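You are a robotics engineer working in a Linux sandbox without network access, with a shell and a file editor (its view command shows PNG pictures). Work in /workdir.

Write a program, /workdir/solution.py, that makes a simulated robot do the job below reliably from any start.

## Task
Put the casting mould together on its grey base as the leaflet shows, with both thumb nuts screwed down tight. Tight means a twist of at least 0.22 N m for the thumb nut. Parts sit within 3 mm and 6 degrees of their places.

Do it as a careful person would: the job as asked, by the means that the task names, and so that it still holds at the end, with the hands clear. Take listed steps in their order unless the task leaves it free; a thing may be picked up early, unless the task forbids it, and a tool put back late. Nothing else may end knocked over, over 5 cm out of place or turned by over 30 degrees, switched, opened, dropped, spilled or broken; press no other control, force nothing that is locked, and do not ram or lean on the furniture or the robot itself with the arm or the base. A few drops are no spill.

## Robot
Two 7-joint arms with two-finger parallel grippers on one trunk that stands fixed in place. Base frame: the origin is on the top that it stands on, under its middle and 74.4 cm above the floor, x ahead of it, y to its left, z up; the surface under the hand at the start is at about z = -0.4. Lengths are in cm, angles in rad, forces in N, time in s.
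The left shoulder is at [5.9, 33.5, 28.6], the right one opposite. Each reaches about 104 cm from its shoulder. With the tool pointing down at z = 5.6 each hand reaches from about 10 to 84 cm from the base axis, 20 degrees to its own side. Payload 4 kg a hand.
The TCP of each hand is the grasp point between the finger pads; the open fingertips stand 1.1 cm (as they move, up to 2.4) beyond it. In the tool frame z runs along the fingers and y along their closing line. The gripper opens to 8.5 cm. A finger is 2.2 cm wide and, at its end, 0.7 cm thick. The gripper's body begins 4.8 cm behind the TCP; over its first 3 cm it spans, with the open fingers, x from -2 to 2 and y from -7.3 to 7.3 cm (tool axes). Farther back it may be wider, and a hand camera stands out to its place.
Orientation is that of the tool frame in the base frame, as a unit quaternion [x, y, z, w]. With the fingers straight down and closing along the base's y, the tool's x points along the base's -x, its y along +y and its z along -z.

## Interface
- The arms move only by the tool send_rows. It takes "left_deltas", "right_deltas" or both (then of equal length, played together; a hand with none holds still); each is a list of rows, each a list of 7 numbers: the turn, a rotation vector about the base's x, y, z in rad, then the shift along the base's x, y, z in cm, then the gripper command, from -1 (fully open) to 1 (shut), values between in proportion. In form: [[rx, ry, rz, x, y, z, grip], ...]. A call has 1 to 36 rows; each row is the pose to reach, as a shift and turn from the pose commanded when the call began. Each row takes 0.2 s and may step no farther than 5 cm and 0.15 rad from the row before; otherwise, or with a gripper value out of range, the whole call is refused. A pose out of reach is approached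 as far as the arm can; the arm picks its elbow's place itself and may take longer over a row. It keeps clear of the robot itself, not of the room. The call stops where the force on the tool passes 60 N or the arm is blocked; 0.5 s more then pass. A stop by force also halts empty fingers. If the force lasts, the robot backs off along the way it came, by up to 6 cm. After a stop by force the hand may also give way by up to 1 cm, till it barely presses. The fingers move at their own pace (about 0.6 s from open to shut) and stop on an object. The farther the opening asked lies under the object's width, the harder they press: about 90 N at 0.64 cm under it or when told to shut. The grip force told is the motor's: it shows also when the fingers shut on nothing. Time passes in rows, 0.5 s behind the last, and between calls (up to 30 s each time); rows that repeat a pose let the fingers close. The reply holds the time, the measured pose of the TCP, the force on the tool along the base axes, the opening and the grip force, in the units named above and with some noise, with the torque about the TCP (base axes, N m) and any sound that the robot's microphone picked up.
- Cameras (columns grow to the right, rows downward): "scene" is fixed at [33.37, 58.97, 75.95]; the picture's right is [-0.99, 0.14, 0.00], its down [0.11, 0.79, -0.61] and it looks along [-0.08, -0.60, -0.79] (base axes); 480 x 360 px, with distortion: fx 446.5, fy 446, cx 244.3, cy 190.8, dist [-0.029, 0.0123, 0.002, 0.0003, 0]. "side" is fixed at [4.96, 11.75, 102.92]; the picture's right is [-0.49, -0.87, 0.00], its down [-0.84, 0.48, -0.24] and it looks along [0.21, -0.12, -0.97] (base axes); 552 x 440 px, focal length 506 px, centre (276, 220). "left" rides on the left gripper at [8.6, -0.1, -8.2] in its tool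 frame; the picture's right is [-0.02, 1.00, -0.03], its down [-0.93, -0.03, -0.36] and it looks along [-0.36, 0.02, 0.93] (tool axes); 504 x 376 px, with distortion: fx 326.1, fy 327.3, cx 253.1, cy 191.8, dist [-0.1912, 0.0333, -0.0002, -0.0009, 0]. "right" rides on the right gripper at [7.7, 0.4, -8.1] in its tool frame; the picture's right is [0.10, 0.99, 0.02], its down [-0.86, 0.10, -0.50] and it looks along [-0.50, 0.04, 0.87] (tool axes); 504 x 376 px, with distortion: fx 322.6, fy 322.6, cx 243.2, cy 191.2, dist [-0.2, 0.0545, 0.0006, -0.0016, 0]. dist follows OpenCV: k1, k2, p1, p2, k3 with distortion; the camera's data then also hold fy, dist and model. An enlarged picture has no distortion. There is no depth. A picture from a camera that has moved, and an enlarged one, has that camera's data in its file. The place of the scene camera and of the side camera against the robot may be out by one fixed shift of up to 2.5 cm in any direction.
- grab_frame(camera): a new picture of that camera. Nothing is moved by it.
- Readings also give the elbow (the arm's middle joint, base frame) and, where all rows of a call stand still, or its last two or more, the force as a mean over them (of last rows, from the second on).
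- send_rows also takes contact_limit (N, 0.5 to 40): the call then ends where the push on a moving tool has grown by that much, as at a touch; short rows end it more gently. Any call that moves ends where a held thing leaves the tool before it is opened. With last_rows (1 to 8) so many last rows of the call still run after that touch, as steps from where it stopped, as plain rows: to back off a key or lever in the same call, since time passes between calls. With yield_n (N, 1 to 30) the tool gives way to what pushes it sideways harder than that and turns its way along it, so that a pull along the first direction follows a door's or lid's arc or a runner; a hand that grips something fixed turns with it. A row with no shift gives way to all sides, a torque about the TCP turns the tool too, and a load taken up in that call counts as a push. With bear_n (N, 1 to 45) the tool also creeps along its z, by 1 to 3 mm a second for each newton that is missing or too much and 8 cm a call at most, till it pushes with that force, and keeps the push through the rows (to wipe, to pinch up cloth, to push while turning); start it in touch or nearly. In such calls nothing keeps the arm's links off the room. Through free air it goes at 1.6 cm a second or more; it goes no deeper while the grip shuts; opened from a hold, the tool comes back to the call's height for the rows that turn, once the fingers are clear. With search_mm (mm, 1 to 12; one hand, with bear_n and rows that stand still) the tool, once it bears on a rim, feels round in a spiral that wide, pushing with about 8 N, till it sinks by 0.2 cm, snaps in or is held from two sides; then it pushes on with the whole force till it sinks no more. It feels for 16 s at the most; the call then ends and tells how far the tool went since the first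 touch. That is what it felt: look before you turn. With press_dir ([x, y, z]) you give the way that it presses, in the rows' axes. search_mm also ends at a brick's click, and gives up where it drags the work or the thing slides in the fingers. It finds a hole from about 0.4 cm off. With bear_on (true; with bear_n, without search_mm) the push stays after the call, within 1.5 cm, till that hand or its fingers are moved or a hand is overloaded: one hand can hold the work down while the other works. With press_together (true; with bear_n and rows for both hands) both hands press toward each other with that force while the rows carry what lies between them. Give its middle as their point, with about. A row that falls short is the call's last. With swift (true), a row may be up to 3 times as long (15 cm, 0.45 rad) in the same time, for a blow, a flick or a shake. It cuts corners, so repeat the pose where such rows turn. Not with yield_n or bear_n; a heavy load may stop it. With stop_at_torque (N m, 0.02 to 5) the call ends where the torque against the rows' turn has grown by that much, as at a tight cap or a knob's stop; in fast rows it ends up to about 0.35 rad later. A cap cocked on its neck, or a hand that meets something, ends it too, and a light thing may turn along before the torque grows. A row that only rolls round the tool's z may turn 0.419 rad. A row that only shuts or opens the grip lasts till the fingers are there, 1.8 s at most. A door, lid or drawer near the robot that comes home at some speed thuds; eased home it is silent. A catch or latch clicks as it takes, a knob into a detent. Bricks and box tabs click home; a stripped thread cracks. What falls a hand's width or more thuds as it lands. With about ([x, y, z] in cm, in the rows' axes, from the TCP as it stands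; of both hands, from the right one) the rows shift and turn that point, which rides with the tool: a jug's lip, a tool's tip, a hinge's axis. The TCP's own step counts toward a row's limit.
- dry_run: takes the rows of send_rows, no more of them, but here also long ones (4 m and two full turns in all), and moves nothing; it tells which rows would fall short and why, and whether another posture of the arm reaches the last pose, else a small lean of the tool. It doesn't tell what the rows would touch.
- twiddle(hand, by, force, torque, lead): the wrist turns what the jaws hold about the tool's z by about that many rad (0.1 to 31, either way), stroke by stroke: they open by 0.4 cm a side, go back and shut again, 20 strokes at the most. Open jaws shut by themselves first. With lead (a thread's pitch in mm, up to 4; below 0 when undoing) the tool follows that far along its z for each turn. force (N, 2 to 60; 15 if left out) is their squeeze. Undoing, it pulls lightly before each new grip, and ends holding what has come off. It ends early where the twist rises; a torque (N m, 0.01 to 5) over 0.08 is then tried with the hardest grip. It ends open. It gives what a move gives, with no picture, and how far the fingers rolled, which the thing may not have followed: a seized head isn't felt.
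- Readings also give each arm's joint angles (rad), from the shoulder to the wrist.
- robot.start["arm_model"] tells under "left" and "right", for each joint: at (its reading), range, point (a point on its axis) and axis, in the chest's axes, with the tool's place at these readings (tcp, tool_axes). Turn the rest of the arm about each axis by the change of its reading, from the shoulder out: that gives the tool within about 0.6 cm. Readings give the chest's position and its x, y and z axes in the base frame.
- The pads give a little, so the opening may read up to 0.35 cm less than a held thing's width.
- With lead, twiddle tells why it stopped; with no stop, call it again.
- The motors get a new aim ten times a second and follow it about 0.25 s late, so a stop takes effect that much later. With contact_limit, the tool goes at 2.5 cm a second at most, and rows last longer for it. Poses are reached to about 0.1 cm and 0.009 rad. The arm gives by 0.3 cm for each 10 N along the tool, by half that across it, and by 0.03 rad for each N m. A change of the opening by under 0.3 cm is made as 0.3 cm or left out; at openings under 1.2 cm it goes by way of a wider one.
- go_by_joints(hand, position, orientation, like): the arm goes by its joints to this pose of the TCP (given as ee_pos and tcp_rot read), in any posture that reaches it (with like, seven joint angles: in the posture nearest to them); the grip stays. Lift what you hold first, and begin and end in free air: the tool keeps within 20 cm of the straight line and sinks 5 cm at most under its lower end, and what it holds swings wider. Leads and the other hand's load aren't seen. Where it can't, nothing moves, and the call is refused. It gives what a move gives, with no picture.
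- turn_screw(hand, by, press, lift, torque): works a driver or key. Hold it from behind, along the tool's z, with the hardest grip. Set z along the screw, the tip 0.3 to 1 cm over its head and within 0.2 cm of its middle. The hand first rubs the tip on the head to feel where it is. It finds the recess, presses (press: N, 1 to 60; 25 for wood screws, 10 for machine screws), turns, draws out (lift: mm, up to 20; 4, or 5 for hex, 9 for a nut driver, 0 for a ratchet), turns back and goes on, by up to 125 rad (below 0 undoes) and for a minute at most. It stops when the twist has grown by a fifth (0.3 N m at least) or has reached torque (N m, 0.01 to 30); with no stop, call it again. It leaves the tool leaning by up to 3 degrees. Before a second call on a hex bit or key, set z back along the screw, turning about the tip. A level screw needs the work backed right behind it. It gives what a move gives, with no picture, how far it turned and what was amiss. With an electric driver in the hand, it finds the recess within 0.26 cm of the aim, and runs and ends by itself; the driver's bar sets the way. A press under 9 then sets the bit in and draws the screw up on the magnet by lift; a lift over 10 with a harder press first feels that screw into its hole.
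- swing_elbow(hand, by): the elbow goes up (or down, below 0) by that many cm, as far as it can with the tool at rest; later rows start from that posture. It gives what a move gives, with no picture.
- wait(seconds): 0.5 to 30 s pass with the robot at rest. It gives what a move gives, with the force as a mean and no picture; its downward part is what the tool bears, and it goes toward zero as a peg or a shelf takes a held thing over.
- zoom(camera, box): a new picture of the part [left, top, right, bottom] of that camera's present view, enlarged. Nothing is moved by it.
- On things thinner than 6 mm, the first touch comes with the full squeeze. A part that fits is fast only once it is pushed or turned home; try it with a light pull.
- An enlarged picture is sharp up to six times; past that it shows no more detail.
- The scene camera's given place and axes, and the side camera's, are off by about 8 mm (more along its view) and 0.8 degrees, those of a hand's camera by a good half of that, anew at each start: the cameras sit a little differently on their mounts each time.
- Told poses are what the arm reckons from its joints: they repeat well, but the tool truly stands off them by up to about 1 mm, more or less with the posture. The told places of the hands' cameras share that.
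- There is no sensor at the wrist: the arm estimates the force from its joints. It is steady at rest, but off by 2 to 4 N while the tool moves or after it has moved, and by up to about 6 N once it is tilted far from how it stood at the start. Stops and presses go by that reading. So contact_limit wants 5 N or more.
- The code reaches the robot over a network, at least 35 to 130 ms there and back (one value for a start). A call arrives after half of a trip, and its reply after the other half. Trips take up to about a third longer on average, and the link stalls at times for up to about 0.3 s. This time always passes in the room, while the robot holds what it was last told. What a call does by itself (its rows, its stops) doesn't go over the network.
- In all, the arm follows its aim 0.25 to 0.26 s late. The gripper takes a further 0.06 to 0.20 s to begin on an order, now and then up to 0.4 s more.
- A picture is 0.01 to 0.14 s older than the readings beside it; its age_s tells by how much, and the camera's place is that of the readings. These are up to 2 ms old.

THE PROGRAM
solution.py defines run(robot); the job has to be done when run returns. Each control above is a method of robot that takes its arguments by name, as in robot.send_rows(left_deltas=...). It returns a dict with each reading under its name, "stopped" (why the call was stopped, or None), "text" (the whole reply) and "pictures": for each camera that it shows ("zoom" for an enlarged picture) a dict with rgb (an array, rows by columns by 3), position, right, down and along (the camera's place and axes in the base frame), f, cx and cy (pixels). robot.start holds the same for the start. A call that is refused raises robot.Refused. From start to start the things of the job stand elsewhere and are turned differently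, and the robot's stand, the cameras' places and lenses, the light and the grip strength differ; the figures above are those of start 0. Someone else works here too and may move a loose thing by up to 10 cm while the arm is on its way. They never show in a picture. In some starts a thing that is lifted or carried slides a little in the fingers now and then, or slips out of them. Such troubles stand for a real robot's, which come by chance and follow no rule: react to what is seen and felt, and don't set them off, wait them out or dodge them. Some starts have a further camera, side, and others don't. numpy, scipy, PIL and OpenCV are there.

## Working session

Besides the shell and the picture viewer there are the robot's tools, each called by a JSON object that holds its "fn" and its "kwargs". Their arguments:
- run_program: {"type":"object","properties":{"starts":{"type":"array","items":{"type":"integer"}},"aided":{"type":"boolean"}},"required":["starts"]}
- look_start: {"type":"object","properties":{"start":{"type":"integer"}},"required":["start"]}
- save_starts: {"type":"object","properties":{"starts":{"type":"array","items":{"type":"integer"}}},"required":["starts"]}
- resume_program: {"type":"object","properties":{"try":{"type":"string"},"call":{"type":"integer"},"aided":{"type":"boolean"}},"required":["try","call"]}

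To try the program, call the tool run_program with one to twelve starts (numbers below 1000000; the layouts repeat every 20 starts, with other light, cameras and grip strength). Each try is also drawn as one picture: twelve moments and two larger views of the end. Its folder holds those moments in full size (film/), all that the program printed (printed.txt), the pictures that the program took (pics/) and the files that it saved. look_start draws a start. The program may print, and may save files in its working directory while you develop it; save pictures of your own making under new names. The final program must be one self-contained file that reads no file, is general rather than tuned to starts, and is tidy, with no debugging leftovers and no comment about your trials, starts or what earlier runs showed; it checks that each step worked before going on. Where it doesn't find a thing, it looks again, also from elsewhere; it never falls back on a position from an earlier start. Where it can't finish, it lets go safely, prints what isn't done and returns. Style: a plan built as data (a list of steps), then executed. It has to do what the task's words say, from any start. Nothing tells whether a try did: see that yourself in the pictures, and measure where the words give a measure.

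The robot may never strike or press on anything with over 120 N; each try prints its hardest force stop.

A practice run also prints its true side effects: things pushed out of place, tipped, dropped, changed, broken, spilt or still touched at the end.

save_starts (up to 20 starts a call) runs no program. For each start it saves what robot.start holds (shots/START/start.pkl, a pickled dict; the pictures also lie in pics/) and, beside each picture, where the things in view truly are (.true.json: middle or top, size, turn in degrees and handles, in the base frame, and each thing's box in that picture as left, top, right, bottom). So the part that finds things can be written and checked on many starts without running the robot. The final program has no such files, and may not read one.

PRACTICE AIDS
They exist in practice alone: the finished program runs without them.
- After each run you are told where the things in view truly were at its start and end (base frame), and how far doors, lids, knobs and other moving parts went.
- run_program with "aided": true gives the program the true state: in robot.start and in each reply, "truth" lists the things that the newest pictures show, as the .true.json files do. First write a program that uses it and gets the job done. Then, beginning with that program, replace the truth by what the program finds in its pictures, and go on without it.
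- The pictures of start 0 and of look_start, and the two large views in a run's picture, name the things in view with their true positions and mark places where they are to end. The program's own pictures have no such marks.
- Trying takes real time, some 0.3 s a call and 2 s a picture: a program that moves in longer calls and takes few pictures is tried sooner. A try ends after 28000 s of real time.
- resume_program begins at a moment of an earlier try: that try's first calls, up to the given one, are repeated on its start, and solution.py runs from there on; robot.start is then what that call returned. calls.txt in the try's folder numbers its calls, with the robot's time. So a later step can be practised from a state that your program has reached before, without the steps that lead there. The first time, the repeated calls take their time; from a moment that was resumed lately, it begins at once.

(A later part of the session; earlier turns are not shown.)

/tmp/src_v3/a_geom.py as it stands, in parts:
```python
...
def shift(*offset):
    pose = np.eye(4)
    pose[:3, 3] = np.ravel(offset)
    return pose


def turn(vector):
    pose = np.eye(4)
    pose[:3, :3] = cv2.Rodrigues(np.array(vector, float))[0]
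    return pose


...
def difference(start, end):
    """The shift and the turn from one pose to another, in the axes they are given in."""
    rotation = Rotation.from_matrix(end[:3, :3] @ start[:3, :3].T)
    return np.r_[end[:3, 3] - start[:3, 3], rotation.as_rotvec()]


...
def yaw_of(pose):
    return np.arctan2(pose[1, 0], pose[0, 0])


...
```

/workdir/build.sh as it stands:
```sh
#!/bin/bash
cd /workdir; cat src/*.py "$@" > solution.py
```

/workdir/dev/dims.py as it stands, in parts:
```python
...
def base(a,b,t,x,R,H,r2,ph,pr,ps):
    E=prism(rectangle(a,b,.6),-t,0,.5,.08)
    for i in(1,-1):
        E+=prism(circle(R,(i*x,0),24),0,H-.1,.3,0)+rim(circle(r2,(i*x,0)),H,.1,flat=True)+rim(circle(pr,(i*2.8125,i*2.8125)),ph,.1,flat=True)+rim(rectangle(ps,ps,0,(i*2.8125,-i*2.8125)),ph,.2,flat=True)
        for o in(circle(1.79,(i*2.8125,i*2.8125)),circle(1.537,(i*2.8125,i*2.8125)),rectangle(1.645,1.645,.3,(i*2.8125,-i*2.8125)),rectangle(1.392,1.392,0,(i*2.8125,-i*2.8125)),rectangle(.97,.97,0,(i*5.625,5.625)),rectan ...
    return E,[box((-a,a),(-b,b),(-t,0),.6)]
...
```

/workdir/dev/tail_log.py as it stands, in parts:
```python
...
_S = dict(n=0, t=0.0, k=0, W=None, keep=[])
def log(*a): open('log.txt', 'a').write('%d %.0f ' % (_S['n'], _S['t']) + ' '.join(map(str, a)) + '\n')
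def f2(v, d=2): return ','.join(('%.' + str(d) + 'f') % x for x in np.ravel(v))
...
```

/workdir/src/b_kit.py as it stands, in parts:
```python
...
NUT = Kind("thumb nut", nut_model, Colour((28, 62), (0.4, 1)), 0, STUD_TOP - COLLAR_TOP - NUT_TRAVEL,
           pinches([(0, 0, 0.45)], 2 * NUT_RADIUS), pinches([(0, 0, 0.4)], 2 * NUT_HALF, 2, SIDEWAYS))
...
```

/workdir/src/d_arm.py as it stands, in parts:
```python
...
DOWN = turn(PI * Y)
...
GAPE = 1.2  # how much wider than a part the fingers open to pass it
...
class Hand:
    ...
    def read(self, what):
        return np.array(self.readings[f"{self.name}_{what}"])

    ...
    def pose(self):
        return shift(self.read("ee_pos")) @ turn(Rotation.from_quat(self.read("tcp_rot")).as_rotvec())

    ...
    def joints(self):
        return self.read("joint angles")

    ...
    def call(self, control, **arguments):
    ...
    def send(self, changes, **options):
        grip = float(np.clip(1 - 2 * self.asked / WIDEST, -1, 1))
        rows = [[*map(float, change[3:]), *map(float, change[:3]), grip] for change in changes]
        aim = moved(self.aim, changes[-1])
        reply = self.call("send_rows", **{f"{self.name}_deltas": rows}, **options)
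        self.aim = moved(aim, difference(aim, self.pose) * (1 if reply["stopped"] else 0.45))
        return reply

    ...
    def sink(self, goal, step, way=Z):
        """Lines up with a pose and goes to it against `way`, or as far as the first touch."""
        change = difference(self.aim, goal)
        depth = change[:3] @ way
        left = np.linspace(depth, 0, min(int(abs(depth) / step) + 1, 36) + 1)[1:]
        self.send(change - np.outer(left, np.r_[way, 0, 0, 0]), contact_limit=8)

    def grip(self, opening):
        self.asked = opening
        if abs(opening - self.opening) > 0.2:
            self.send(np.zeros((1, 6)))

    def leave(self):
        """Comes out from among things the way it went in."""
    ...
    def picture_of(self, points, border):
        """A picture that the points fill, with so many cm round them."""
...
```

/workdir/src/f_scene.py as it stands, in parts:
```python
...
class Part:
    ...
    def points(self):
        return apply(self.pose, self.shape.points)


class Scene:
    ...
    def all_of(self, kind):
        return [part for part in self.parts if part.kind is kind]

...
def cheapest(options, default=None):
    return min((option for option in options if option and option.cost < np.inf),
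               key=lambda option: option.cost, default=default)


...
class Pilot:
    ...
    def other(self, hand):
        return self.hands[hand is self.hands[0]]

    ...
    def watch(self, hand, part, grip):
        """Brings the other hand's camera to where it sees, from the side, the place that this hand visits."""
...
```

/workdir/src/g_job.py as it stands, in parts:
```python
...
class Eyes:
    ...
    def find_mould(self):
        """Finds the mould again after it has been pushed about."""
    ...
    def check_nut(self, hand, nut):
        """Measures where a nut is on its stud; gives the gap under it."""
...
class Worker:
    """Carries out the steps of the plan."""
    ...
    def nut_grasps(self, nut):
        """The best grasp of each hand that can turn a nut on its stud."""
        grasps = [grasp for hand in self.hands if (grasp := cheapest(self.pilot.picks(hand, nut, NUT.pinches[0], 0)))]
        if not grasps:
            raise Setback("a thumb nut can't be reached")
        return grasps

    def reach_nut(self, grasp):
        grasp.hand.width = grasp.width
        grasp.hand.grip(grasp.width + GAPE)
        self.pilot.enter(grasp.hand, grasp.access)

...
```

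```bash
cd /workdir; ls runs/025_start12 | head -30; grep -n "twiddle" runs/024_start12/log.txt | cut -c1-260 | head -30; cat dev/tail_log.py
```

```text
calls.txt
film
film.png
fits.pkl
log.txt
o0608_001.jpg
o0608_002.jpg
o0608_003.jpg
o0608_004.jpg
o0620_005.jpg
o0620_006.jpg
o0627_007.jpg
o0627_008.jpg
o0627_009.jpg
o0627_010.jpg
o0640_011.jpg
o0640_012.jpg
o0640_013.jpg
o0647_014.jpg
o0647_015.jpg
o0647_016.jpg
o0660_017.jpg
o0660_018.jpg
o0660_019.jpg
o0663_020.jpg
o0663_021.jpg
o0663_022.jpg
o0675_023.jpg
o0675_024.jpg
o0675_025.jpg


# ======== DEV ONLY
import pickle, traceback, sys, os, time
np.set_printoptions(suppress=True, linewidth=200, precision=3)
_S = dict(n=0, t=0.0, k=0, W=None, keep=[])
def log(*a): open('log.txt', 'a').write('%d %.0f ' % (_S['n'], _S['t']) + ' '.join(map(str, a)) + '\n')
def f2(v, d=2): return ','.join(('%.' + str(d) + 'f') % x for x in np.ravel(v))
_call = Hand.call
def _logged(self, control, **a):
    _S['n'] += 1
    try: r = _call(self, control, **a)
    except Exception as e:
        log('RAISED', control, f2(self.pose[:3, 3]), 'w %.2f' % self.opening); raise
    _S['t'] = r.get('t', _S['t']); _S['stopped'] = r['stopped']
    if control == 'zoom' and 'truth' in r: _S['truths'] = _S.get('truths', [])[-2:] + [r['truth']]
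    if control == 'zoom': _S['z'] = _S.get('z', -1) + 1; return r
    o = {k: v for k, v in a.items() if k not in ('hand', 'position', 'orientation', 'like') and 'deltas' not in k}
    rows = a.get(self.name + '_deltas')
    extra = [l for l in r['text'].split('\n') if not l.startswith(('left_', 'right_', 't:', 'chest')) and l.strip()]
    log(' ', self.name[0].upper(), control[:5], ('%dx %s' % (len(rows), f2(rows[-1][3:6]))) if rows else '', o or '', '->', f2(self.pose[:3, 3]),
        'F', f2(self.read('contact_force'), 0), 'w %.2f g %.0f' % (self.opening, self.read('grasp_force')),
        ('q ' + f2(self.joints) + ' dq %.2f' % np.abs(self.joints - a['like']).max()) if 'like' in a else '', 'T ' + f2(self.read('ft_torque')) if o else '', ' | '.join(extra)[:700])
    return r
Hand.call = _logged
def _overlay(shape, pose, p, others, text, pre='o'):
    t = Trace(shape, pose, p, others, pose); im = np.ascontiguousarray(p.raw.copy())
    for u, w in zip(t.pixels, t.weights): cv2.circle(im, tuple((u * 16).astype(int)), 14, (255, 0, 0) if w == 1 else (0, 255, 0), -1, cv2.LINE_AA, 4)
    cv2.putText(im, text, (4, 18), 0, .6, (255, 255, 0), 2)
    _S['k'] += 1; cv2.imwrite(pre + '%04d_%03d.jpg' % (_S['n'], _S['k']), im[..., ::-1], [1, 85])
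_pinit = Picture.__init__
def _pinit2(self, *a, **k): _pinit(self, *a, **k); self.z = _S.get('z', -1)
Picture.__init__ = _pinit2
_winit = Worker.__init__
RESUME = None
def _winit2(self, robot):
    _S['W'] = self
    if RESUME:
        class R: start = pickle.load(open('/workdir/runs/%s/start.pkl' % RESUME[0], 'rb'))
        _winit(self, R); _restore(self, pickle.load(open('/workdir/runs/%s/snap_%d.pkl' % RESUME, 'rb'))); _S['n'] = RESUME[1]; self.eyes.survey = lambda: None
        for h in self.hands: h.robot = robot
    else: R = robot; _winit(self, robot)
    pickle.dump(dict(R.start), open('start.pkl', 'wb'))
Worker.__init__ = _winit2
_fit = fit
def fit(shape, pose, pictures, slack, others=(), pivot=None):
    f = _fit(shape, pose, pictures, slack, others, pivot); fr = sys._getframe(1)
    if fr.f_code.co_name == 'refit': fr = fr.f_back
    fn = fr.f_code.co_name
    if fn in ('spot', 'spot_base', '<listcomp>', 'calibrate', 'tumble', 'snap', '__init__', '<genexpr>'): return f
    sc = _S['W'].scene; name = next((k.name for k, s in sc.shapes.items() if s is shape), 'M').split()[-1]
    d = difference(pose, f.pose); R = pivot[:3, :3] if fn == 'check_held' and pivot is not None else np.eye(3) if name == 'M' else pose[:3, :3]
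    log('fit', fn.replace('mould_pictures', pictures[0].hand.name[0]), name, '%.2f/%.2f' % (f.support, f.share), 'd', f2(d[:3] @ R * 100, 0), f2(d[3:] @ R * 1000, 0))
    for p in pictures: _overlay(shape, f.pose, p, others, '%d %s %.2f' % (_S['n'], name, f.support))
    _S['keep'].append(dict(n=_S['n'], name=next((k.name for k, s in sc.shapes.items() if s is shape), 'M'), fn=fn, prior=pose, pose=f.pose, slack=slack, pivot=pivot, others=[tuple(b) for b in others], scale=sc.scale, support=f.support,
        pics=[dict(z=p.z, cam=p.pose, told=p.told, focal=p.focal, centre=p.centre, fingers=[tuple(b) for b in p.fingers], balance=p.hand.balance, tool=p.hand.tool_in(p)) for p in pictures]))
    return f
_sink = Hand.sink
def _sink2(self, goal, *a, **k):
    r = _sink(self, goal, *a, **k); log('SINK', f2(difference(goal, self.pose)[:3] * 100, 0), 'stop' if _S['stopped'] else '', 'F', f2(self.read('contact_force'), 0)); return r
Hand.sink = _sink2
def _gs(g): return 'none' if not g else '%s cost %.2f (%.2f) tilt %.0f w %.1f from %s' % (g.hand.name, g.cost, g.access.cost, np.degrees(np.arccos(np.clip(-g.grip[2, 2], -1, 1))), g.width, f2(g.access.place[:3, 3], 1))
def _wrap(cls, name, text):
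    old = getattr(cls, name)
    def new(self, *a, **k):
        t = time.process_time(); r = old(self, *a, **k); log(text(self, r, *a), 'cpu %.1f' % (time.process_time() - t)); return r
    setattr(cls, name, new)
def _ps(P): return 'none' if P is None else f2(P[:3, 3]) + ' up ' + f2(P[2, :3])
_wrap(Pilot, 'grasp', lambda s, g, parts, *a: 'GRASP %s %s' % (parts[0].kind.name, _gs(g)))
_wrap(Pilot, 'salvage', lambda s, g, parts, *a: 'SALVAGE %s %s' % (parts[0].kind.name, _gs(g)))
_wrap(Pilot, 'brace', lambda s, g, *a: 'BRACE nut ' + ('%s cost %.2f tilt %.0f at %s' % (s.other(a[0].hand).name, g.cost, np.degrees(np.arccos(-g.place[2, 2])), f2(g.place[:3, 3], 1)) if g else 'none'))
_wrap(Pilot, 'put', lambda s, r, *a: 'PUT ' + ('%.2f %s' % (r.cost, f2(r.place[:3, 3], 1)) if r else 'none'))
_wrap(Pilot, 'meeting', lambda s, r, *a: 'MEET ' + ('%.2f %s' % (r.cost, _gs(r.take)) if r else 'none'))
_wrap(Pilot, 'shove', lambda s, r, *a: 'SHOVE ' + ('%.2f %s %s way %s' % (r.cost, r.hand.name, f2(r.access.place[:3, 3], 1), f2(r.way[:2])) if r else 'none'))
_wrap(Eyes, 'confirm', lambda s, r, *a: 'CONFIRM %s' % _ps(r))
_wrap(Eyes, 'find_mould', lambda s, r: 'MOULD %s %s yaw %.2f' % (not s.scene.base.astray, f2(s.scene.base.pose[:2, 3]), yaw_of(s.scene.base.pose)))
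_wrap(Eyes, 'spot_rack', lambda s, r, *a: 'RACK off %s' % f2(s.scene.rack.pose[:2, 3] - np.mean([p.pose[:2, 3] for p in s.scene.parts if p.kind.plate], 0)))
_wrap(Worker, 'put_aside', lambda *a: 'ASIDE')
_wrap(Eyes, 'check_nut', lambda s, r, *a: 'NUTGAP %.3f' % r)
def _pd(p): return dict(z=p.z, cam=p.pose, told=p.told, focal=p.focal, centre=p.centre, fingers=[tuple(b) for b in p.fingers], balance=p.hand.balance, tool=p.hand.tool_in(p))
_leads = Eyes.leads
def _leads2(self, part, backdrops, guesses):
    t = time.process_time(); r = _leads(self, part, backdrops, guesses)
    if not backdrops: return r
    pickle.dump(dict(state=_state(), part=self.scene.parts.index(part), place=backdrops[0].place, pics=[_pd(b.picture) for b in backdrops], guesses=guesses, result=[tuple(l) for l in r], truth=sum(_S.get('truths', []), [])), open('views_%d.pkl' % _S['n'], 'wb'))
    log('LEADS', part.kind.name, f2(backdrops[0].place[:2], 0) + ':', *(('%.2f' % r[0].merit, f2(r[0].pose[:3, 3], 0)) if r else ()), 'cpu %.1f' % (time.process_time() - t))
    if r and guesses:
        for b in backdrops: _overlay(part.shape, r[0].pose, b.picture, b.solids, '%d confirm %.2f' % (_S['n'], r[0].merit), 'c')
    return r
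Eyes.leads = _leads2
def _state():
    w = _S['W']; sc = w.scene
    return dict(hands=[dict(correction=h.correction, balance=h.balance, hold=h.hold, width=h.width, asked=h.asked, load=h.load and sc.parts.index(h.load) + 1) for h in w.hands], readings={k: v for k, v in w.hands[0].readings.items() if k.startswith(HANDS)},
        table=sc.table, scale=sc.scale, base=sc.base.pose, lost=sc.base.astray, mat=_S.get('mat'), rack=sc.rack.pose, parts=[(p.kind.name, p.pose, p.seat, p.astray) for p in sc.parts])
def _restore(w, S):
    sc = w.scene; sc.table, sc.scale = S['table'], S['scale']; sc.furnish(*S['mat'])
    if 'slots' in S: a,b=max(itertools.combinations(S['slots'],2),key=lambda p:distance(*p)); x,y=difference(a,b)[:2]; S['rack']=shift(a[0,3]+x/2,a[1,3]+y/2,sc.table)@turn(np.arctan2(-x,y)*Z)
    sc.rack = Part(None, Shape(*rack_model(), sc.scale), S['rack'])
    sc.base = Part(None, Shape(*base_model(), sc.scale), S['base'], None, S['lost']); sc.shapes = {kind: Shape(*kind.model(), sc.scale) for kind in KINDS}; K = {k.name: k for k in KINDS}
    sc.parts = [Part(K[n], sc.shapes[K[n]], *rest) for n, *rest in S['parts']]
    for h, d in zip(w.hands, S['hands']):
        h.__dict__.update(d); h.load = sc.parts[d['load'] - 1] if d['load'] else None; h.readings.update(S['readings']); h.aim = h.pose
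_stock = Worker.take_stock
def _stock2(self, kind):
    pickle.dump(_state(), open('snap_%d.pkl' % _S['n'], 'wb')); _stock(self, kind)
Worker.take_stock = _stock2
_route = Pilot.route
def _route2(self, *a):
    t = time.process_time(); r = _route(self, *a)
    if r: log('ROUTE', len(r), 'cpu %.1f' % (time.process_time() - t))
    return r
Pilot.route = _route2
_spot = Eyes.spot
def _spot2(self, kind, stops, *a, **k):
    t = time.process_time(); r = _spot(self, kind, stops, *a, **k)
    log('SPOT', kind.name, [f2(p.pose[:3, 3], 1) for p in self.scene.loose(kind)], 'k %.4f table %.2f cpu %.1f' % (self.scene.scale, self.scene.table, time.process_time() - t)); return r
Eyes.spot = _spot2
_furnish = Scene.furnish
def _furnish2(self, *a): _furnish(self, *a); _S['mat'] = a; log('FURNISH', *map(f2, a[1:]))
Scene.furnish = _furnish2
_survey = Eyes.survey
def _survey2(self):
    _survey(self); pickle.dump(dict(mat=_S['mat'], nuts=[p.pose[:2, 3] for p in self.scene.loose(NUT)]), open('layout.pkl', 'wb'))
Eyes.survey = _survey2
_sinit = Setback.__init__
def _sinit2(self, *a): _sinit(self, *a); log('SETBACK', *a)
Setback.__init__ = _sinit2
_print = print
def print(*a):
    if a != _S.get('last'): _print(*a)
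    _S['last'] = a
_run = run
def run(robot):
    try: _run(robot)
    except Exception: log(traceback.format_exc()); print('EXC', traceback.format_exc()[-120:])
    pickle.dump(_S['keep'], open('fits.pkl', 'wb')); log('END cpu %.0f' % time.process_time())
```

```bash
cd /workdir; grep -n "twidd" runs/024_start12/log.txt | cut -c1-460 | head -12; echo; sed -n 1,200p runs/025_start12/log.txt | grep -v " fit " | cut -c1-200 | sed -n 1,70p
```

```text
634:520 947   R twidd  {'by': 6.283185307179586, 'torque': 0.07, 'lead': 1.2690539182536964} -> 25.28,21.34,11.49 F -0,-2,0 w 4.51 g 0  T 0.40,0.02,-0.10 fingers rolled: 4.538 | strokes: 4 | stopped: the twist at the wrist rose to the torque asked for
674:550 1027   R twidd  {'by': 6.283185307179586, 'torque': 0.07, 'lead': 1.2690539182536964} -> 25.80,2.09,11.52 F 2,-1,-0 w 4.49 g 0  T 0.27,0.12,-0.10 fingers rolled: 6.283 | strokes: 4
689:561 1116   R twidd  {'by': 30.0, 'torque': 0.07, 'lead': 1.2690539182536964} -> 25.26,21.22,11.25 F 0,-2,-1 w 4.51 g 0  T 0.35,0.06,-0.09 fingers rolled: 15.359 | strokes: 6
690:562 1181   R twidd  {'by': 16.893965502864788, 'torque': 0.07, 'lead': 1.2690539182536964} -> 25.27,21.37,11.10 F 0,-1,-0 w 4.51 g 0  T 0.02,0.01,0.08 fingers rolled: 12.566 | strokes: 5
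691:563 1213   R twidd  {'by': 4.327965502864787, 'torque': 0.07, 'lead': 1.2690539182536964} -> 25.23,21.35,11.06 F 0,-2,1 w 4.51 g 0  T 0.44,0.09,-0.04 fingers rolled: 4.328 | strokes: 3
707:574 1292   R twidd  {'by': 30.0, 'torque': 0.07, 'lead': 1.2690539182536964} -> 25.71,2.28,11.33 F 1,-1,-1 w 4.51 g 0  T 0.14,0.13,-0.03 fingers rolled: 12.741 | strokes: 5
708:575 1359   R twidd  {'by': 17.849501670748786, 'torque': 0.07, 'lead': 1.2690539182536964} -> 25.79,2.11,11.14 F 0,-0,-0 w 4.51 g 0  T 0.23,0.16,-0.13 fingers rolled: 12.566 | strokes: 5
709:576 1395   R twidd  {'by': 5.283501670748786, 'torque': 0.07, 'lead': 1.2690539182536964} -> 25.77,2.15,10.99 F 0,-0,0 w 4.51 g 0  T 0.09,0.26,0.04 fingers rolled: 5.288 | strokes: 3
726:588 1444   R twidd  {'by': 8.0, 'torque': 0.13, 'lead': 1.2690539182536964} -> 25.22,21.32,10.88 F 1,-1,0 w 4.49 g 0  T 0.05,0.23,0.04 fingers rolled: 3.56 | strokes: 4 | stopped: the twist at the wrist rose to the torque asked for
742:599 1486   R twidd  {'by': 8.0, 'torque': 0.13, 'lead': 1.2690539182536964} -> 25.75,2.15,10.91 F 0,-2,0 w 4.49 g 0  T 0.29,-0.02,-0.05 fingers rolled: 3.194 | strokes: 4 | stopped: the twist at the wrist rose to the torque asked for
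757:609 1526   R twidd  {'by': 8.0, 'torque': 0.45, 'lead': 1.2690539182536964} -> 25.63,2.42,10.98 F 0,-1,2 w 4.49 g 0  T 0.28,-0.06,-0.02 fingers rolled: 2.618 | strokes: 4 | stopped: the twist at the wrist rose to the torque asked for
776:624 1579   R twidd  {'by': 8.0, 'torque': 0.45, 'lead': 1.2690539182536964} -> 43.86,-2.91,10.79 F -0,-1,-1 w 4.49 g 0  T 0.32,0.07,0.02 fingers rolled: 0.349 | strokes: 2 | stopped: the twist at the wrist rose to the torque asked for

0 0 FURNISH -36.00,45.00 3.00,15.00
0 0 FURNISH -43.50,44.00 1.00,8.50
605 1493   L go_by   -> 22.28,58.14,41.84 F 1,1,-2 w 8.52 g 0 q -0.99,-0.10,0.01,1.60,0.00,1.55,-2.69 dq 0.01  
606 1495   R go_by   -> 25.26,21.32,14.90 F 0,-1,1 w 4.15 g 0 q 1.23,0.76,0.00,1.24,-0.00,1.14,-1.20 dq 0.00  
608 1495 NUTGAP -0.062 cpu 0.8
609 1500   R send_ 14x 0.03,-0.06,-4.12 {'contact_limit': 8} -> 25.35,21.30,10.83 F 0,-1,2 w 4.15 g 0  T 0.07,-0.12,-0.09 right joints allow a turn about the tool's z of: [2.443, -4.887]
609 1500 SINK 6,4,5  F 0,-1,2
610 1501   R send_ 1x 0.00,0.00,0.00  -> 25.35,21.27,10.81 F -0,-4,3 w 3.00 g 60   right joints allow a turn about the tool's z of: [2.443, -4.887]
610 1501 X 0 0.0 shut d -0.020,-0.002 F -0.2,-4.2,2.9 Tz 0.02 q7 -1.20 
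611 1504   R send_ 5x 0.00,0.00,0.00 {'stop_at_torque': 0.6} -> 25.41,21.25,10.81 F 2,2,0 w 3.00 g 61  T -1.21,0.08,-0.04 right joints allow a turn about the tool's z of: [2.269, -5.061]
611 1504 X 0 0.0 roll d -0.020,-0.096 F 1.8,1.7,0.3 Tz -0.04 q7 -1.28 
612 1505   R send_ 5x 0.00,0.00,0.00 {'stop_at_torque': 0.6} -> 25.40,21.23,10.79 F 3,-0,4 w 2.95 g 61  T -0.78,0.39,0.11 right joints allow a turn about the tool's z of: [2.269, -5.061]
612 1505 X 0 0.0 roll d -0.040,-0.192 F 2.9,-0.2,3.7 Tz 0.11 q7 -1.36 
613 1507   R send_ 5x 0.00,0.00,0.00 {'stop_at_torque': 0.6} -> 25.37,21.23,10.78 F 2,-5,1 w 2.95 g 60  T 1.51,-0.11,0.18 right joints allow a turn about the tool's z of: [2.094, -5.236]
613 1507 X 0 0.0 roll d -0.050,-0.291 F 1.6,-4.7,1.0 Tz 0.18 q7 -1.45 
614 1508   R send_ 5x 0.00,0.00,0.00 {'stop_at_torque': 0.6} -> 25.41,21.25,10.78 F 2,-4,-0 w 2.95 g 61  T 1.35,-0.21,0.27 right joints allow a turn about the tool's z of: [2.094, -5.236]
614 1508 X 0 0.0 roll d -0.050,-0.398 F 2.3,-3.7,-0.5 Tz 0.27 q7 -1.54 
615 1510   R send_ 5x 0.00,0.00,0.00 {'stop_at_torque': 0.6} -> 25.33,21.24,10.75 F 2,1,0 w 2.95 g 61  T -0.81,0.77,0.30 right joints allow a turn about the tool's z of: [1.92, -5.411]
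615 1510 X 0 0.0 roll d -0.080,-0.495 F 2.5,1.0,0.1 Tz 0.30 q7 -1.62 
616 1511   R send_ 1x 0.00,0.00,0.00  -> 25.34,21.25,10.87 F 1,-2,0 w 4.28 g 0   right joints allow a turn about the tool's z of: [1.92, -5.411]
617 1513   R send_ 4x -0.01,-0.01,3.11  -> 25.28,21.26,13.99 F 0,-0,-1 w 4.28 g 0   right joints allow a turn about the tool's z of: [1.92, -5.411]
618 1514   R send_ 6x -0.02,0.07,0.97  -> 25.29,21.30,14.94 F 0,-1,-0 w 4.28 g 0   right joints allow a turn about the tool's z of: [2.443, -4.887]
620 1514 SETBACK the mould is not where it was
621 1517   R send_ 1x 0.00,0.00,0.00  -> 25.27,21.31,14.93 F 1,-1,-1 w 8.47 g 0   right joints allow a turn about the tool's z of: [2.443, -4.887]
622 1519   R go_by   -> 27.44,9.00,27.01 F -1,-0,0 w 8.47 g 0 q 1.20,0.30,-0.01,1.65,0.19,1.03,-1.18 dq 0.01  
623 1519 MOULD True 23.55,11.84 yaw 1.39 cpu 13.3
623 1519 X mould turned -0.210
624 1533   R send_ 1x 0.00,0.00,0.00  -> 27.44,8.98,27.09 F 1,0,0 w 4.32 g 0   right joints allow a turn about the tool's z of: [2.618, -5.061]
625 1535   R go_by   -> 25.27,21.27,14.78 F 2,-1,0 w 4.32 g 0 q 1.22,0.76,-0.01,1.24,0.01,1.14,-0.64 dq 0.01  
627 1535 NUTGAP -0.005 cpu 0.8
628 1540   R send_ 14x 0.05,0.03,-3.99 {'contact_limit': 8} -> 25.34,21.27,10.77 F 0,-2,1 w 4.32 g 0  T 0.38,0.06,-0.07 right joints allow a turn about the tool's z of: [2.967, -4.363]
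628 1540 SINK 2,-3,-2  F 0,-2,1
629 1541   R send_ 1x 0.00,0.00,0.00  -> 25.34,21.27,10.78 F 1,-3,1 w 2.95 g 60   right joints allow a turn about the tool's z of: [2.967, -4.363]
629 1541 X 0 0.35 shut d 0.010,0.000 F 0.6,-2.6,1.1 Tz 0.34 q7 -0.64 
630 1542   R send_ 3x 0.00,0.00,-0.35  -> 25.36,21.30,10.77 F 0,-1,8 w 2.95 g 60   right joints allow a turn about the tool's z of: [2.967, -4.363]
630 1542 X 0 0.35 pressed d 0.000,-0.000 F 0.1,-1.2,7.9 Tz -0.33 q7 -0.64 
631 1544   R send_ 5x 0.00,0.00,0.00 {'stop_at_torque': 0.6} -> 25.42,21.36,10.79 F 3,-4,6 w 2.95 g 61  T 1.05,0.63,0.46 right joints allow a turn about the tool's z of: [2.967, -4.363]
631 1544 X 0 0.35 roll d 0.020,-0.081 F 3.4,-3.5,5.8 Tz 0.46 q7 -0.71 
632 1546   R send_ 5x 0.00,0.00,0.00 {'stop_at_torque': 0.6} -> 25.47,21.34,10.77 F 2,-3,2 w 2.95 g 61  T 1.19,0.34,0.58 right joints allow a turn about the tool's z of: [2.793, -4.538]
632 1546 X 0 0.35 roll d 0.000,-0.190 F 1.7,-3.1,1.9 Tz 0.58 q7 -0.80 
633 1548   R send_ 5x 0.00,0.00,0.00 {'stop_at_torque': 0.6} -> 25.46,21.32,10.75 F 3,-4,4 w 2.95 g 61  T 0.95,0.26,0.46 right joints allow a turn about the tool's z of: [2.793, -4.538]
633 1548 X 0 0.35 roll d -0.020,-0.283 F 3.0,-4.5,4.0 Tz 0.46 q7 -0.88 
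634 1550   R send_ 5x 0.00,0.00,0.00 {'stop_at_torque': 0.6} -> 25.44,21.26,10.72 F 1,-2,9 w 2.95 g 60  T -0.79,-0.10,0.50 right joints allow a turn about the tool's z of: [2.618, -4.712]
634 1550 X 0 0.35 roll d -0.050,-0.384 F 1.3,-1.9,9.4 Tz 0.50 q7 -0.96 
635 1551   R send_ 5x 0.00,0.00,0.00 {'stop_at_torque': 0.6} -> 25.41,21.24,10.69 F 2,-4,1 w 2.95 g 61  T 1.33,0.03,0.34 right joints allow a turn about the tool's z of: [2.443, -4.887]
635 1551 X 0 0.35 roll d -0.080,-0.487 F 2.5,-3.9,1.0 Tz 0.34 q7 -1.05 
636 1553   R send_ 1x 0.00,0.00,0.00  -> 25.41,21.24,10.66 F 1,-2,1 w 4.28 g 0   right joints allow a turn about the tool's z of: [2.443, -4.887]
637 1554   R send_ 4x -0.00,-0.03,3.09  -> 25.34,21.25,13.60 F 0,-1,0 w 4.28 g 0   right joints allow a turn about the tool's z of: [2.443, -4.712]
638 1556   R send_ 5x -0.11,0.00,1.08  -> 25.28,21.25,14.68 F 1,-2,0 w 4.28 g 0   right joints allow a turn about the tool's z of: [2.967, -4.363]
640 1556 SETBACK a thumb nut does not show on its stud
641 1559   R send_ 1x 0.00,0.00,0.00  -> 25.25,21.26,14.65 F 1,-2,0 w 8.52 g 0   right joints allow a turn about the tool's z of: [2.967, -4.363]
642 1561   R go_by   -> 18.62,13.68,26.98 F 1,-1,0 w 8.52 g 0 q 1.32,0.26,-0.02,1.74,0.07,0.86,-0.76 dq 0.02  
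643 1561 MOULD True 21.10,12.67 yaw 1.11 cpu 11.4
643 1561 X mould turned -0.279
644 1573   R send_ 1x 0.00,0.00,0.00  -> 18.64,13.71,26.97 F 1,-1,0 w 4.28 g 0   right joints allow a turn about the tool's z of: [3.142, -4.712]
645 1574   R go_by   -> 16.86,3.96,14.81 F -0,-1,0 w 4.28 g 0 q 1.28,0.39,0.01,1.95,-0.01,0.80,-0.94 dq 0.01  
647 1574 NUTGAP -0.016 cpu 0.5
648 1578   R send_ 14x -0.06,0.16,-4.02 {'contact_limit': 8} -> 16.76,4.25,10.76 F -1,-2,-0 w 4.28 g 0  T 0.46,-0.03,0.12 right joints allow a turn about the tool's z of: [2.793, -5.236]
648 1578 SINK -4,13,-3  F -1,-2,-0
649 1580   R send_ 1x 0.00,0.00,0.00  -> 16.78,4.14,10.78 F -0,-4,3 w 3.04 g 61   right joints allow a turn about the tool's z of: [2.793, -5.236]
649 1580 X 1 0.35 shut d 0.020,0.000 F -0.4,-3.9,3.3 Tz 0.06 q7 -0.95 
650 1581   R send_ 3x 0.00,0.00,-0.35  -> 16.78,4.15,10.78 F -2,-6,10 w 3.04 g 60   right joints allow a turn about the tool's z of: [2.793, -5.236]
650 1581 X 1 0.35 pressed d 0.020,0.000 F -2.4,-6.2,10.3 Tz 0.20 q7 -0.95 
651 1582   R send_ 5x 0.00,0.00,0.00 {'stop_at_torque': 0.6} -> 16.77,4.18,10.78 F -2,-6,7 w 3.04 g 61  T 0.39,-0.15,0.14 right joints allow a turn about the tool's z of: [2.793, -5.236]
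651 1582 X 1 0.35 roll d 0.020,-0.099 F -1.6,-5.5,7.4 Tz 0.14 q7 -1.03 
652 1584   R send_ 5x 0.00,0.00,0.00 {'stop_at_torque': 0.6} -> 16.76,4.22,10.76 F -2,-6,10 w 3.04 g 61  T 0.19,0.36,0.19 right joints allow a turn about the tool's z of: [2.618, -5.411]
652 1584 X 1 0.35 roll d 0.000,-0.192 F -1.9,-6.1,9.6 Tz 0.19 q7 -1.10 
653 1586   R send_ 5x 0.00,0.00,0.00 {'stop_at_torque': 0.6} -> 16.76,4.24,10.75 F -1,-4,9 w 3.04 g 60  T 0.23,-0.32,0.03 right joints allow a turn about the tool's z of: [2.618, -5.411]
653 1586 X 1 0.35 roll d -0.010,-0.292 F -1.2,-4.1,8.7 Tz 0.03 q7 -1.19 
654 1589   R send_ 5x 0.00,0.00,0.00 {'stop_at_torque': 0.6} -> 16.74,4.30,10.76 F -2,1,3 w 3.04 g 61  T -0.63,-0.36,0.12 right joints allow a turn about the tool's z of: [2.443, -5.585]
```

```bash
cd /workdir; cat > dev/tail_x.py <<'EOF'

RESUME = ('024_start12', 604)
def _probe(w):
    for n, (k, press, step) in enumerate(((0, 20, 0.03), (1, 20, 0.03), (0, 12, 0.02), (1, 12, 0.02))):
        nut = w.scene.all_of(NUT)[k]
        grasp = cheapest(w.nut_grasps(nut)); hand = grasp.hand
        w.reach_nut(grasp); w.eyes.check_nut(hand, nut); y0 = w.scene.base.pose
        p0 = hand.pose
        def show(tag, r=None): log('X', k, press, tag, 'd', f2(difference(p0, hand.pose)[[0, 1, 2, 5]], 3), 'F', f2(hand.read('contact_force'), 1), 'Tz %.2f' % hand.read('ft_torque')[2], 'q7 %.2f' % hand.joints[6], 'w %.2f' % hand.opening, (r or {}).get('stopped') or '')
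        if n == 0:
            for tq in (0.05, -0.1, 0.2, -0.05):
                r = hand.send(np.outer(np.arange(1, 21) * 0.02 * np.sign(tq), [0, 0, 0, 0, 0, -1]), stop_at_torque=abs(tq)); show('air %.2f' % tq, r)
        middle = (nut.pose @ grasp.grip)[:3, 3]
        hand.sink(shift(middle) @ turn(yaw_of(hand.pose @ DOWN) * Z) @ DOWN, 0.3)
        p0 = hand.pose
        r = hand.send(np.zeros((6, 6))); show('still')
        hand.grip(0); show('shut')
        r = hand.send(np.zeros((6, 6))); show('still')
        if n == 0: log(r['text'])
        r = hand.send(np.outer(np.maximum(np.arange(36) - 4, 0) * step, [0, 0, 0, 0, 0, -1]), stop_at_torque=0.45, bear_n=press); show('roll', r)
        if n == 0: log(r['text'])
        r = hand.send(np.zeros((6, 6))); show('still')
        r = hand.call('wait', seconds=1.5); show('wait')
        hand.asked = grasp.width + GAPE; hand.grip(hand.asked); show('open'); hand.leave()
        try: w.eyes.check_nut(hand, nut)
        except Setback: w.eyes.find_mould()
        log('X mould moved', f2(difference(y0, w.scene.base.pose), 3))
def _run(robot): _probe(Worker(robot))
EOF
./build.sh dev/tail_log.py dev/tail_x.py
```

```text
(no output)
```

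{"fn": "resume_program", "kwargs": {"try": "024_start12", "call": 604, "aided": true}}

```text
start 12: the program ran to its end; ended at 1601 s after 65 calls; force stops 0; side effects: none; picture: runs/026_start12/film.png
truly, at the start (base frame, cm): mould base middle [25.7, 11.7, 4.3], turned -88.0 degrees; round core middle [40.0, 19.4, 0.7], turned -126.0 degrees; corner post middle [35.2, -10.8, 2.8], turned -107.0 degrees; square core middle [7.1, -19.2, 0.7], turned -80.0 degrees; corner post middle [7.8, 4.7, 2.8], turned 118.0 degrees; square core middle [40.4, 37.0, 0.7], turned -70.0 degrees; corner post middle [42.5, -25.7, 2.8], turned 166.0 degrees; round core middle [38.2, -4.9, 0.7], turned 174.0 degrees; corner post middle [29.2, -33.9, 2.8], turned -15.0 degrees; mould wall middle [14.5, 33.8, 3.0], turned 91.0 degrees; mould wall middle [18.1, 33.8, 3.0], turned 91.0 degrees; mould wall middle [21.8, 33.9, 3.0], turned 91.0 degrees; mould wall middle [25.5, 33.9, 3.0], turned 91.0 degrees; blue divider middle [29.1, 34.0, 3.0], turned 91.0 degrees; yellow divider middle [32.8, 34.0, 3.0], turned 91.0 degrees; pouring collar middle [20.4, -14.3, 0.1], turned -102.0 degrees
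truly, at the end (base frame, cm): mould base middle [25.7, 12.6, 4.3], turned -90.0 degrees; round core middle [22.5, 15.7, 3.0], turned -80.0 degrees; corner post middle [31.9, 6.4, 3.8], turned -90.0 degrees; square core middle [28.8, 15.8, 3.0], turned -89.0 degrees; corner post middle [19.5, 6.4, 3.8], turned 90.0 degrees; square core middle [22.6, 9.5, 3.0], turned 180.0 degrees; round core middle [28.8, 9.6, 3.0], turned 175.0 degrees; corner post middle [19.4, 18.8, 3.8], turned 90.0 degrees; mould wall middle [25.7, 6.4, 4.4], turned 0.0 degrees; mould wall middle [25.7, 18.9, 4.4], turned -180.0 degrees; mould wall middle [31.9, 12.6, 4.4], turned 90.0 degrees; mould wall middle [19.5, 12.6, 4.4], turned 90.0 degrees; blue divider middle [25.8, 12.6, 4.4], turned 90.0 degrees; yellow divider middle [25.7, 12.6, 4.4], turned 0.0 degrees; pouring collar middle [25.6, 12.6, 7.4], turned 90.0 degrees; thumb nut middle [25.7, 3.0, 8.8], turned 117.0 degrees
```

```bash
cd /workdir; grep " X " runs/026_start12/log.txt | cut -c1-260; grep "bear_n" runs/026_start12/log.txt | cut -c1-500
```

```text
609 1499 X 0 20 air 0.05 d 0.050,-0.010,0.010,-0.220 F 0.7,-1.3,0.3 Tz 0.15 q7 -1.40 w 4.15 stopped in row 13 (right hand): the torque grew by the amount asked; the commanded pose is now the measured one
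610 1500 X 0 20 air -0.10 d 0.020,0.000,0.010,-0.206 F 0.3,0.0,0.3 Tz 0.07 q7 -1.38 w 4.15 stopped in row 2 (right hand): the torque grew by the amount asked; the commanded pose is now the measured one
611 1505 X 0 20 air 0.20 d 0.010,0.060,-0.020,-0.604 F 1.0,-1.7,0.0 Tz -0.10 q7 -1.73 w 4.15 
612 1506 X 0 20 air -0.05 d 0.040,-0.080,0.000,-0.550 F 1.6,-1.6,0.3 Tz -0.01 q7 -1.68 w 4.15 stopped in row 4 (right hand): the torque grew by the amount asked; the commanded pose is now the measured one
614 1512 X 0 20 still d 0.010,0.010,0.050,0.000 F 0.9,-1.8,1.0 Tz -0.11 q7 -1.68 w 4.15 
615 1513 X 0 20 shut d -0.030,-0.050,0.050,-0.002 F 0.3,-4.9,0.4 Tz -0.12 q7 -1.68 w 3.00 
616 1515 X 0 20 still d -0.040,-0.080,0.020,-0.004 F -0.8,-3.2,-0.7 Tz -0.33 q7 -1.68 w 3.00 
617 1517 X 0 20 roll d 0.000,0.140,-0.040,-0.018 F -2.2,-5.0,0.2 Tz -0.24 q7 -1.69 w 3.00 stopped in row 8 (right hand): the torque grew by the amount asked; the commanded pose is now the measured one
618 1518 X 0 20 still d -0.010,0.130,-0.080,-0.018 F 1.0,2.0,1.4 Tz -0.04 q7 -1.69 w 2.95 
619 1520 X 0 20 wait d -0.020,0.110,-0.180,-0.016 F -0.3,-2.0,1.3 Tz -0.24 q7 -1.69 w 2.95 
620 1522 X 0 20 open d 0.030,0.200,-0.060,-0.012 F 1.6,-1.5,-0.3 Tz -0.05 q7 -1.68 w 4.24 
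624 1525 X mould moved 0.101,0.178,0.017,-0.001,0.001,0.008
629 1534 X 1 20 still d 0.000,0.010,0.020,0.000 F 0.9,-0.5,0.2 Tz -0.08 q7 -0.63 w 4.24 
630 1536 X 1 20 shut d 0.000,0.000,0.030,0.000 F 0.1,-1.5,0.4 Tz 0.07 q7 -0.63 w 3.04 
631 1537 X 1 20 still d 0.000,0.000,0.030,0.000 F 0.4,-1.0,0.8 Tz 0.06 q7 -0.62 w 3.04 
632 1546 X 1 20 roll d 0.060,0.110,-0.120,-0.922 F -1.3,-5.6,18.1 Tz 0.14 q7 -1.37 w 3.04 
633 1548 X 1 20 still d 0.050,0.140,-0.170,-0.928 F 0.4,-2.5,13.6 Tz -0.14 q7 -1.37 w 3.04 
634 1550 X 1 20 wait d 0.040,0.140,-0.250,-0.928 F 0.1,-0.8,20.6 Tz 0.12 q7 -1.37 w 3.04 
635 1552 X 1 20 open d 0.020,0.050,-0.240,-0.931 F 1.9,-0.8,0.3 Tz -0.12 q7 -1.37 w 4.24 
639 1556 X mould moved 0.080,0.127,-0.044,0.001,-0.001,-0.004
644 1566 X 0 12 still d 0.010,0.010,0.020,0.000 F -0.4,-0.6,1.3 Tz 0.07 q7 -0.80 w 4.24 
645 1567 X 0 12 shut d 0.010,0.000,0.020,0.002 F 0.6,2.2,1.7 Tz -0.16 q7 -0.80 w 2.95 
646 1569 X 0 12 still d 0.040,-0.010,0.000,0.002 F 1.2,-4.1,0.0 Tz 0.14 q7 -0.80 w 2.95 
647 1571 X 0 12 roll d 0.050,0.180,-0.040,-0.016 F 0.4,-2.4,0.0 Tz 0.29 q7 -0.82 w 2.95 stopped in row 8 (right hand): the torque grew by the amount asked; the commanded pose is now the measured one
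648 1573 X 0 12 still d 0.060,0.160,-0.060,-0.015 F 1.5,-2.2,0.6 Tz 0.23 q7 -0.82 w 2.95 
649 1575 X 0 12 wait d 0.080,0.170,-0.070,-0.015 F 1.5,-2.7,0.1 Tz 0.15 q7 -0.82 w 2.95 
650 1576 X 0 12 open d 0.040,0.190,-0.020,-0.013 F 0.5,-0.7,0.1 Tz -0.12 q7 -0.82 w 4.28 
654 1578 X mould moved -0.157,0.088,-0.012,-0.000,0.001,-0.024
659 1588 X 1 12 still d 0.020,0.020,0.050,0.000 F -0.4,-0.8,0.5 Tz -0.14 q7 -1.03 w 4.28 
660 1589 X 1 12 shut d 0.000,-0.020,0.050,-0.000 F -1.6,-1.3,-0.4 Tz 0.13 q7 -1.03 w 3.04 
661 1591 X 1 12 still d 0.020,-0.020,0.030,0.000 F -0.1,0.5,0.3 Tz -0.11 q7 -1.03 w 3.04 
662 1594 X 1 12 roll d 0.080,0.160,-0.050,-0.086 F 2.5,0.4,1.1 Tz 0.06 q7 -1.10 w 3.04 stopped in row 11 (right hand): the torque grew by the amount asked; the commanded pose is now the measured one
663 1596 X 1 12 still d 0.060,0.140,-0.070,-0.082 F 1.2,-1.7,2.9 Tz -0.27 q7 -1.10 w 3.04 
664 1598 X 1 12 wait d 0.070,0.140,-0.090,-0.084 F -0.2,-1.6,-0.2 Tz 0.19 q7 -1.10 w 3.04 
665 1599 X 1 12 open d 0.070,0.020,-0.200,-0.082 F -0.5,-3.4,-3.0 Tz -0.01 q7 -1.10 w 4.20 
669 1601 X mould moved 0.123,0.506,0.033,-0.002,-0.000,-0.004
617 1517   R send_ 36x 0.00,0.00,0.00 {'stop_at_torque': 0.45, 'bear_n': 20} -> 25.26,21.49,10.66 F -2,-5,0 w 3.00 g 60  T 1.41,-0.52,-0.24 right joints allow a turn about the tool's z of: [1.92, -5.411] | stopped in row 8 (right hand): the torque grew by the amount asked; the commanded pose is now the measured one
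632 1546   R send_ 36x 0.00,0.00,0.00 {'stop_at_torque': 0.45, 'bear_n': 20} -> 26.08,2.45,10.82 F -1,-6,18 w 3.04 g 61  T 0.94,-0.05,0.14 right joints allow a turn about the tool's z of: [2.443, -5.76]
647 1571   R send_ 36x 0.00,0.00,0.00 {'stop_at_torque': 0.45, 'bear_n': 12} -> 25.45,21.72,10.81 F 0,-2,0 w 2.95 g 61  T 1.28,0.21,0.29 right joints allow a turn about the tool's z of: [2.793, -4.538] | stopped in row 8 (right hand): the torque grew by the amount asked; the commanded pose is now the measured one
662 1594   R send_ 36x 0.00,0.00,0.00 {'stop_at_torque': 0.45, 'bear_n': 12} -> 25.68,2.61,10.63 F 2,0,1 w 3.04 g 61  T -1.17,0.31,0.06 right joints allow a turn about the tool's z of: [2.793, -5.236] | stopped in row 11 (right hand): the torque grew by the amount asked; the commanded pose is now the measured one
```

```bash
cd /workdir; for r in runs/0{12,13,14,15,16,17,18,24}_start*; do [ -f $r/log.txt ] || continue; s=$(grep -E "twidd|NUTGAP" $r/log.txt | grep -v "'by': 30\|'by': 6.28" | sed -E "s/.* ([LR]) twidd.*'torque': ([0-9.]+).*-> ([-0-9]+)\.[0-9]+,([-0-9]+)\.[0-9]+,.*rolled: ([0-9.]+) \| strokes: ([0-9]+)( \| stopped: (the twist at the wrist rose to the torque)?(.{0,40}))?.*/\1(\4)@\2:\5\/\6\9/; s/.*NUTGAP ([-0-9.]+).*/g\1/; s/ asked for/!/" | grep -v "@0.07:[0-9.]*/[0-9]*$" | tr '\n' ' '); [ -n "$s" ] && echo "$r $s"; done | cut -c1-420
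```

```text
runs/015_start0 R(-0)@0.3:13.963/5 R(-0)@0.3:12.566/5 R(-0)@0.3:12.566/5 R(-0)@0.3:3.019/3! R(16)@0.3:14.137/6 R(16)@0.3:9.425/4the grip shut on nothing R(16)@0.3:0.0/0the jaws are shut, and hold nothing R(16)@0.3:0.0/0the jaws are shut, and hold nothing 
runs/016_start0 R(-0)@0.06:1.606/2 R(-0)@0.06:1.606/3 R(-0)@0.06:1.606/2 R(-0)@0.06:1.606/3 R(-0)@0.06:1.606/2 R(-0)@0.06:1.606/3 R(-0)@0.06:1.606/2 R(-0)@0.06:0.768/3! R(-0)@0.06:0.227/2! 
runs/018_start0 g0.549 g0.259 g0.050 g0.532 g0.244 g0.045 g0.049 R(16)@0.12:3.927/4! g0.022 g0.036 R(-0)@0.12:3.456/4! g0.123 g-0.004 R(-0)@0.12:0.175/2! g-0.001 g-0.023 R(16)@0.12:0.0/2! g-0.007 g-0.006 R(-0)@0.35:0.646/2! g-0.011 g-0.022 R(16)@0.35:0.0/2! g-0.006 
runs/018_start3 g0.604 g0.313 g0.057 g0.619 g0.404 g0.241 R(11)@0.07:4.276/4! g0.095 R(11)@0.07:0.035/2! g0.079 g-0.002 R(10)@0.12:0.035/2! g-0.022 g0.025 R(30)@0.12:3.316/4! g-0.019 g0.000 R(30)@0.35:0.82/2! g-0.016 g0.016 R(11)@0.35:0.0/2! g0.029 
runs/018_start4 g0.547 g0.455 g0.001 g0.587 g0.353 R(-2)@0.07:8.465/5! g0.092 R(-2)@0.07:0.035/2! g0.088 g0.087 R(-2)@0.07:0.035/2! g0.075 g0.063 R(-2)@0.12:1.204/3! g0.051 g-0.011 R(17)@0.12:0.0/2! g-0.074 g0.010 R(-2)@0.35:0.471/2! g0.073 g-0.009 R(17)@0.35:0.0/2! g-0.020 
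runs/024_start12 g0.701 g0.032 g0.668 g0.025 g0.039 R(21)@0.13:3.56/4! g-0.006 g0.035 R(2)@0.13:3.194/4! g0.021 g0.013 R(2)@0.45:2.618/4! g0.014 R(-2)@0.45:0.349/2! g0.014 R(-2)@0.45:0.017/2! g0.016 g0.008 R(7)@0.45:1.484/3! g-0.045 R(7)@0.45:5.445/4! g-0.018 R(-8)@0.45:0.716/2! g-0.058 L(-8)@0.45:0.017/2! g-0.076 g-0.092 L(10)@0.45:1.222/3! g-0.048 R(8)@0.45:2.234/3! 
runs/024_start13 g0.572 g0.045 g0.551 g0.014 g0.008 R(4)@0.13:3.683/4! g-0.026 g0.061 R(23)@0.13:3.718/4! g0.012 g-0.050 R(23)@0.45:0.192/2! g-0.062 g-0.016 R(4)@0.45:0.017/2! g-0.021 g-0.019 R(4)@0.33:0.0/2! g-0.022 g-0.013 R(23)@0.33:0.017/2! g0.000 
runs/024_start16 g0.810 g0.091 g0.672 g0.119 g0.116 g0.110 g0.009 g-0.003 g0.097 R(6)@0.13:6.528/5! g0.104 g-0.001 R(25)@0.13:3.211/4! g-0.048 g0.080 R(6)@0.45:0.175/2! g0.054 g-0.076 R(25)@0.45:0.122/2! g-0.095 g0.005 R(6)@0.33:0.0/2! g-0.010 g-0.083 R(25)@0.33:0.0/2! g-0.072 
runs/024_start17 g0.670 g0.037 g0.631 g0.036 g0.022 R(9)@0.13:2.147/3! g-0.033 g0.036 R(11)@0.13:3.159/4! g0.026 g0.017 R(11)@0.45:2.478/4! g0.010 g-0.015 R(9)@0.45:0.017/2! g-0.014 g-0.013 R(11)@0.33:0.0/2! g-0.023 g-0.015 R(9)@0.33:0.017/2! g-0.012 
runs/024_start18 g0.752 g0.062 g0.719 g0.158 g0.147 g0.063 g0.052 R(-2)@0.13:2.967/4! g0.026 g0.034 R(16)@0.13:2.601/4! g0.015 g0.002 R(-2)@0.45:0.297/2! g-0.010 g0.002 R(16)@0.45:0.803/2! g-0.008 g-0.018 R(16)@0.33:0.035/2! g-0.022 g-0.015 R(-2)@0.33:0.035/2! g-0.018 
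```

```bash
cd /workdir; cat > dev/tail_x.py <<'EOF'

RESUME = ('024_start12', 604)
def _probe(w):
    for n, (k, press) in enumerate(((1, 20), (0, 20))):
        nut = w.scene.all_of(NUT)[k]
        grasp = cheapest(w.nut_grasps(nut)); hand = grasp.hand; other = w.pilot.other(hand)
        w.reach_nut(grasp); w.pilot.watch(hand, nut, grasp.grip); w.eyes.check_nut(hand, nut); y0 = w.scene.base.pose
        def show(tag, r=None):
            T, F = [], []
            for _ in range(6):
                hand.call('wait', seconds=0.5); T.append(hand.read('ft_torque')); F.append(hand.read('contact_force'))
            other.picture_of(nut.points(), 9)
            tr = _S['truths'][-1]
            things = [(t['name'][-4:], t.get('turn', t.get('turned'))) for t in tr if t['name'] == 'mould base' or t['name'] == 'thumb nut' and np.linalg.norm(np.array(t['middle'][:2]) - nut.pose[:2, 3]) < 4]
            log('X', k, tag, 'd', f2(difference(p0, hand.pose)[[0, 1, 2, 5]], 3), 'F', f2(np.mean(F, 0), 1), 'Tz %.2f sd' % np.mean(T, 0)[2], f2(np.std(T, 0)), 'w %.2f' % hand.opening, things, (r or {}).get('stopped') or '')
            return np.mean(T, 0)[2]
        middle = (nut.pose @ grasp.grip)[:3, 3]
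        hand.sink(shift(middle) @ turn(yaw_of(hand.pose @ DOWN) * Z) @ DOWN, 0.3)
        p0 = hand.pose
        show('open')
        if n == 0: log(_S['truths'][-1][:2])
        hand.grip(0)
        r = hand.send(np.zeros((8, 6)), bear_n=press, bear_on=True); show('pressed', r)
        for i in range(18):
            r = hand.send(np.outer(np.minimum(np.arange(1, 7), 4) * 0.03, [0, 0, 0, 0, 0, -1]), bear_n=press, bear_on=True)
            if show('roll', r) > 0.9: break
        hand.asked = grasp.width + GAPE; hand.grip(hand.asked); show('open'); hand.leave()
        try: w.eyes.check_nut(hand, nut)
        except Setback: w.eyes.find_mould()
        log('X mould moved', f2(difference(y0, w.scene.base.pose), 3))
def _run(robot): _probe(Worker(robot))
EOF
./build.sh dev/tail_log.py dev/tail_x.py; head -c 600 shots/0/pics/000_scene.true.json 2>/dev/null || ls shots/0 shots/0/pics
```

```text
{"time_s": 0.0, "things": [{"name": "mould base", "centre": [29.0, 7.9, 3.9], "size": [21.3, 15.8, 8.4], "yaw": -84.0, "tilt": 0, "foot_top_z": [-0.4, 8.1], "box": [191, 159, 294, 273]}, {"name": "round core", "centre": [43.8, -4.0, 0.7], "size": [3.7, 3.7, 2.0], "yaw": 135.0, "tilt": 0, "foot_top_z": [-0.4, 1.7], "box": [154, 170, 173, 189]}, {"name": "corner post", "centre": [24.9, -46.3, 2.5], "size": [1.9, 1.9, 5.7], "yaw": 35.0, "tilt": 0, "foot_top_z": [-0.4, 5.4], "box": [223, 35, 233, 59]}, {"name": "square core", "centre": [31.2, -39.7, 0.7], "size": [3.3, 3.3, 2.0], "yaw": -107.0, "t
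```

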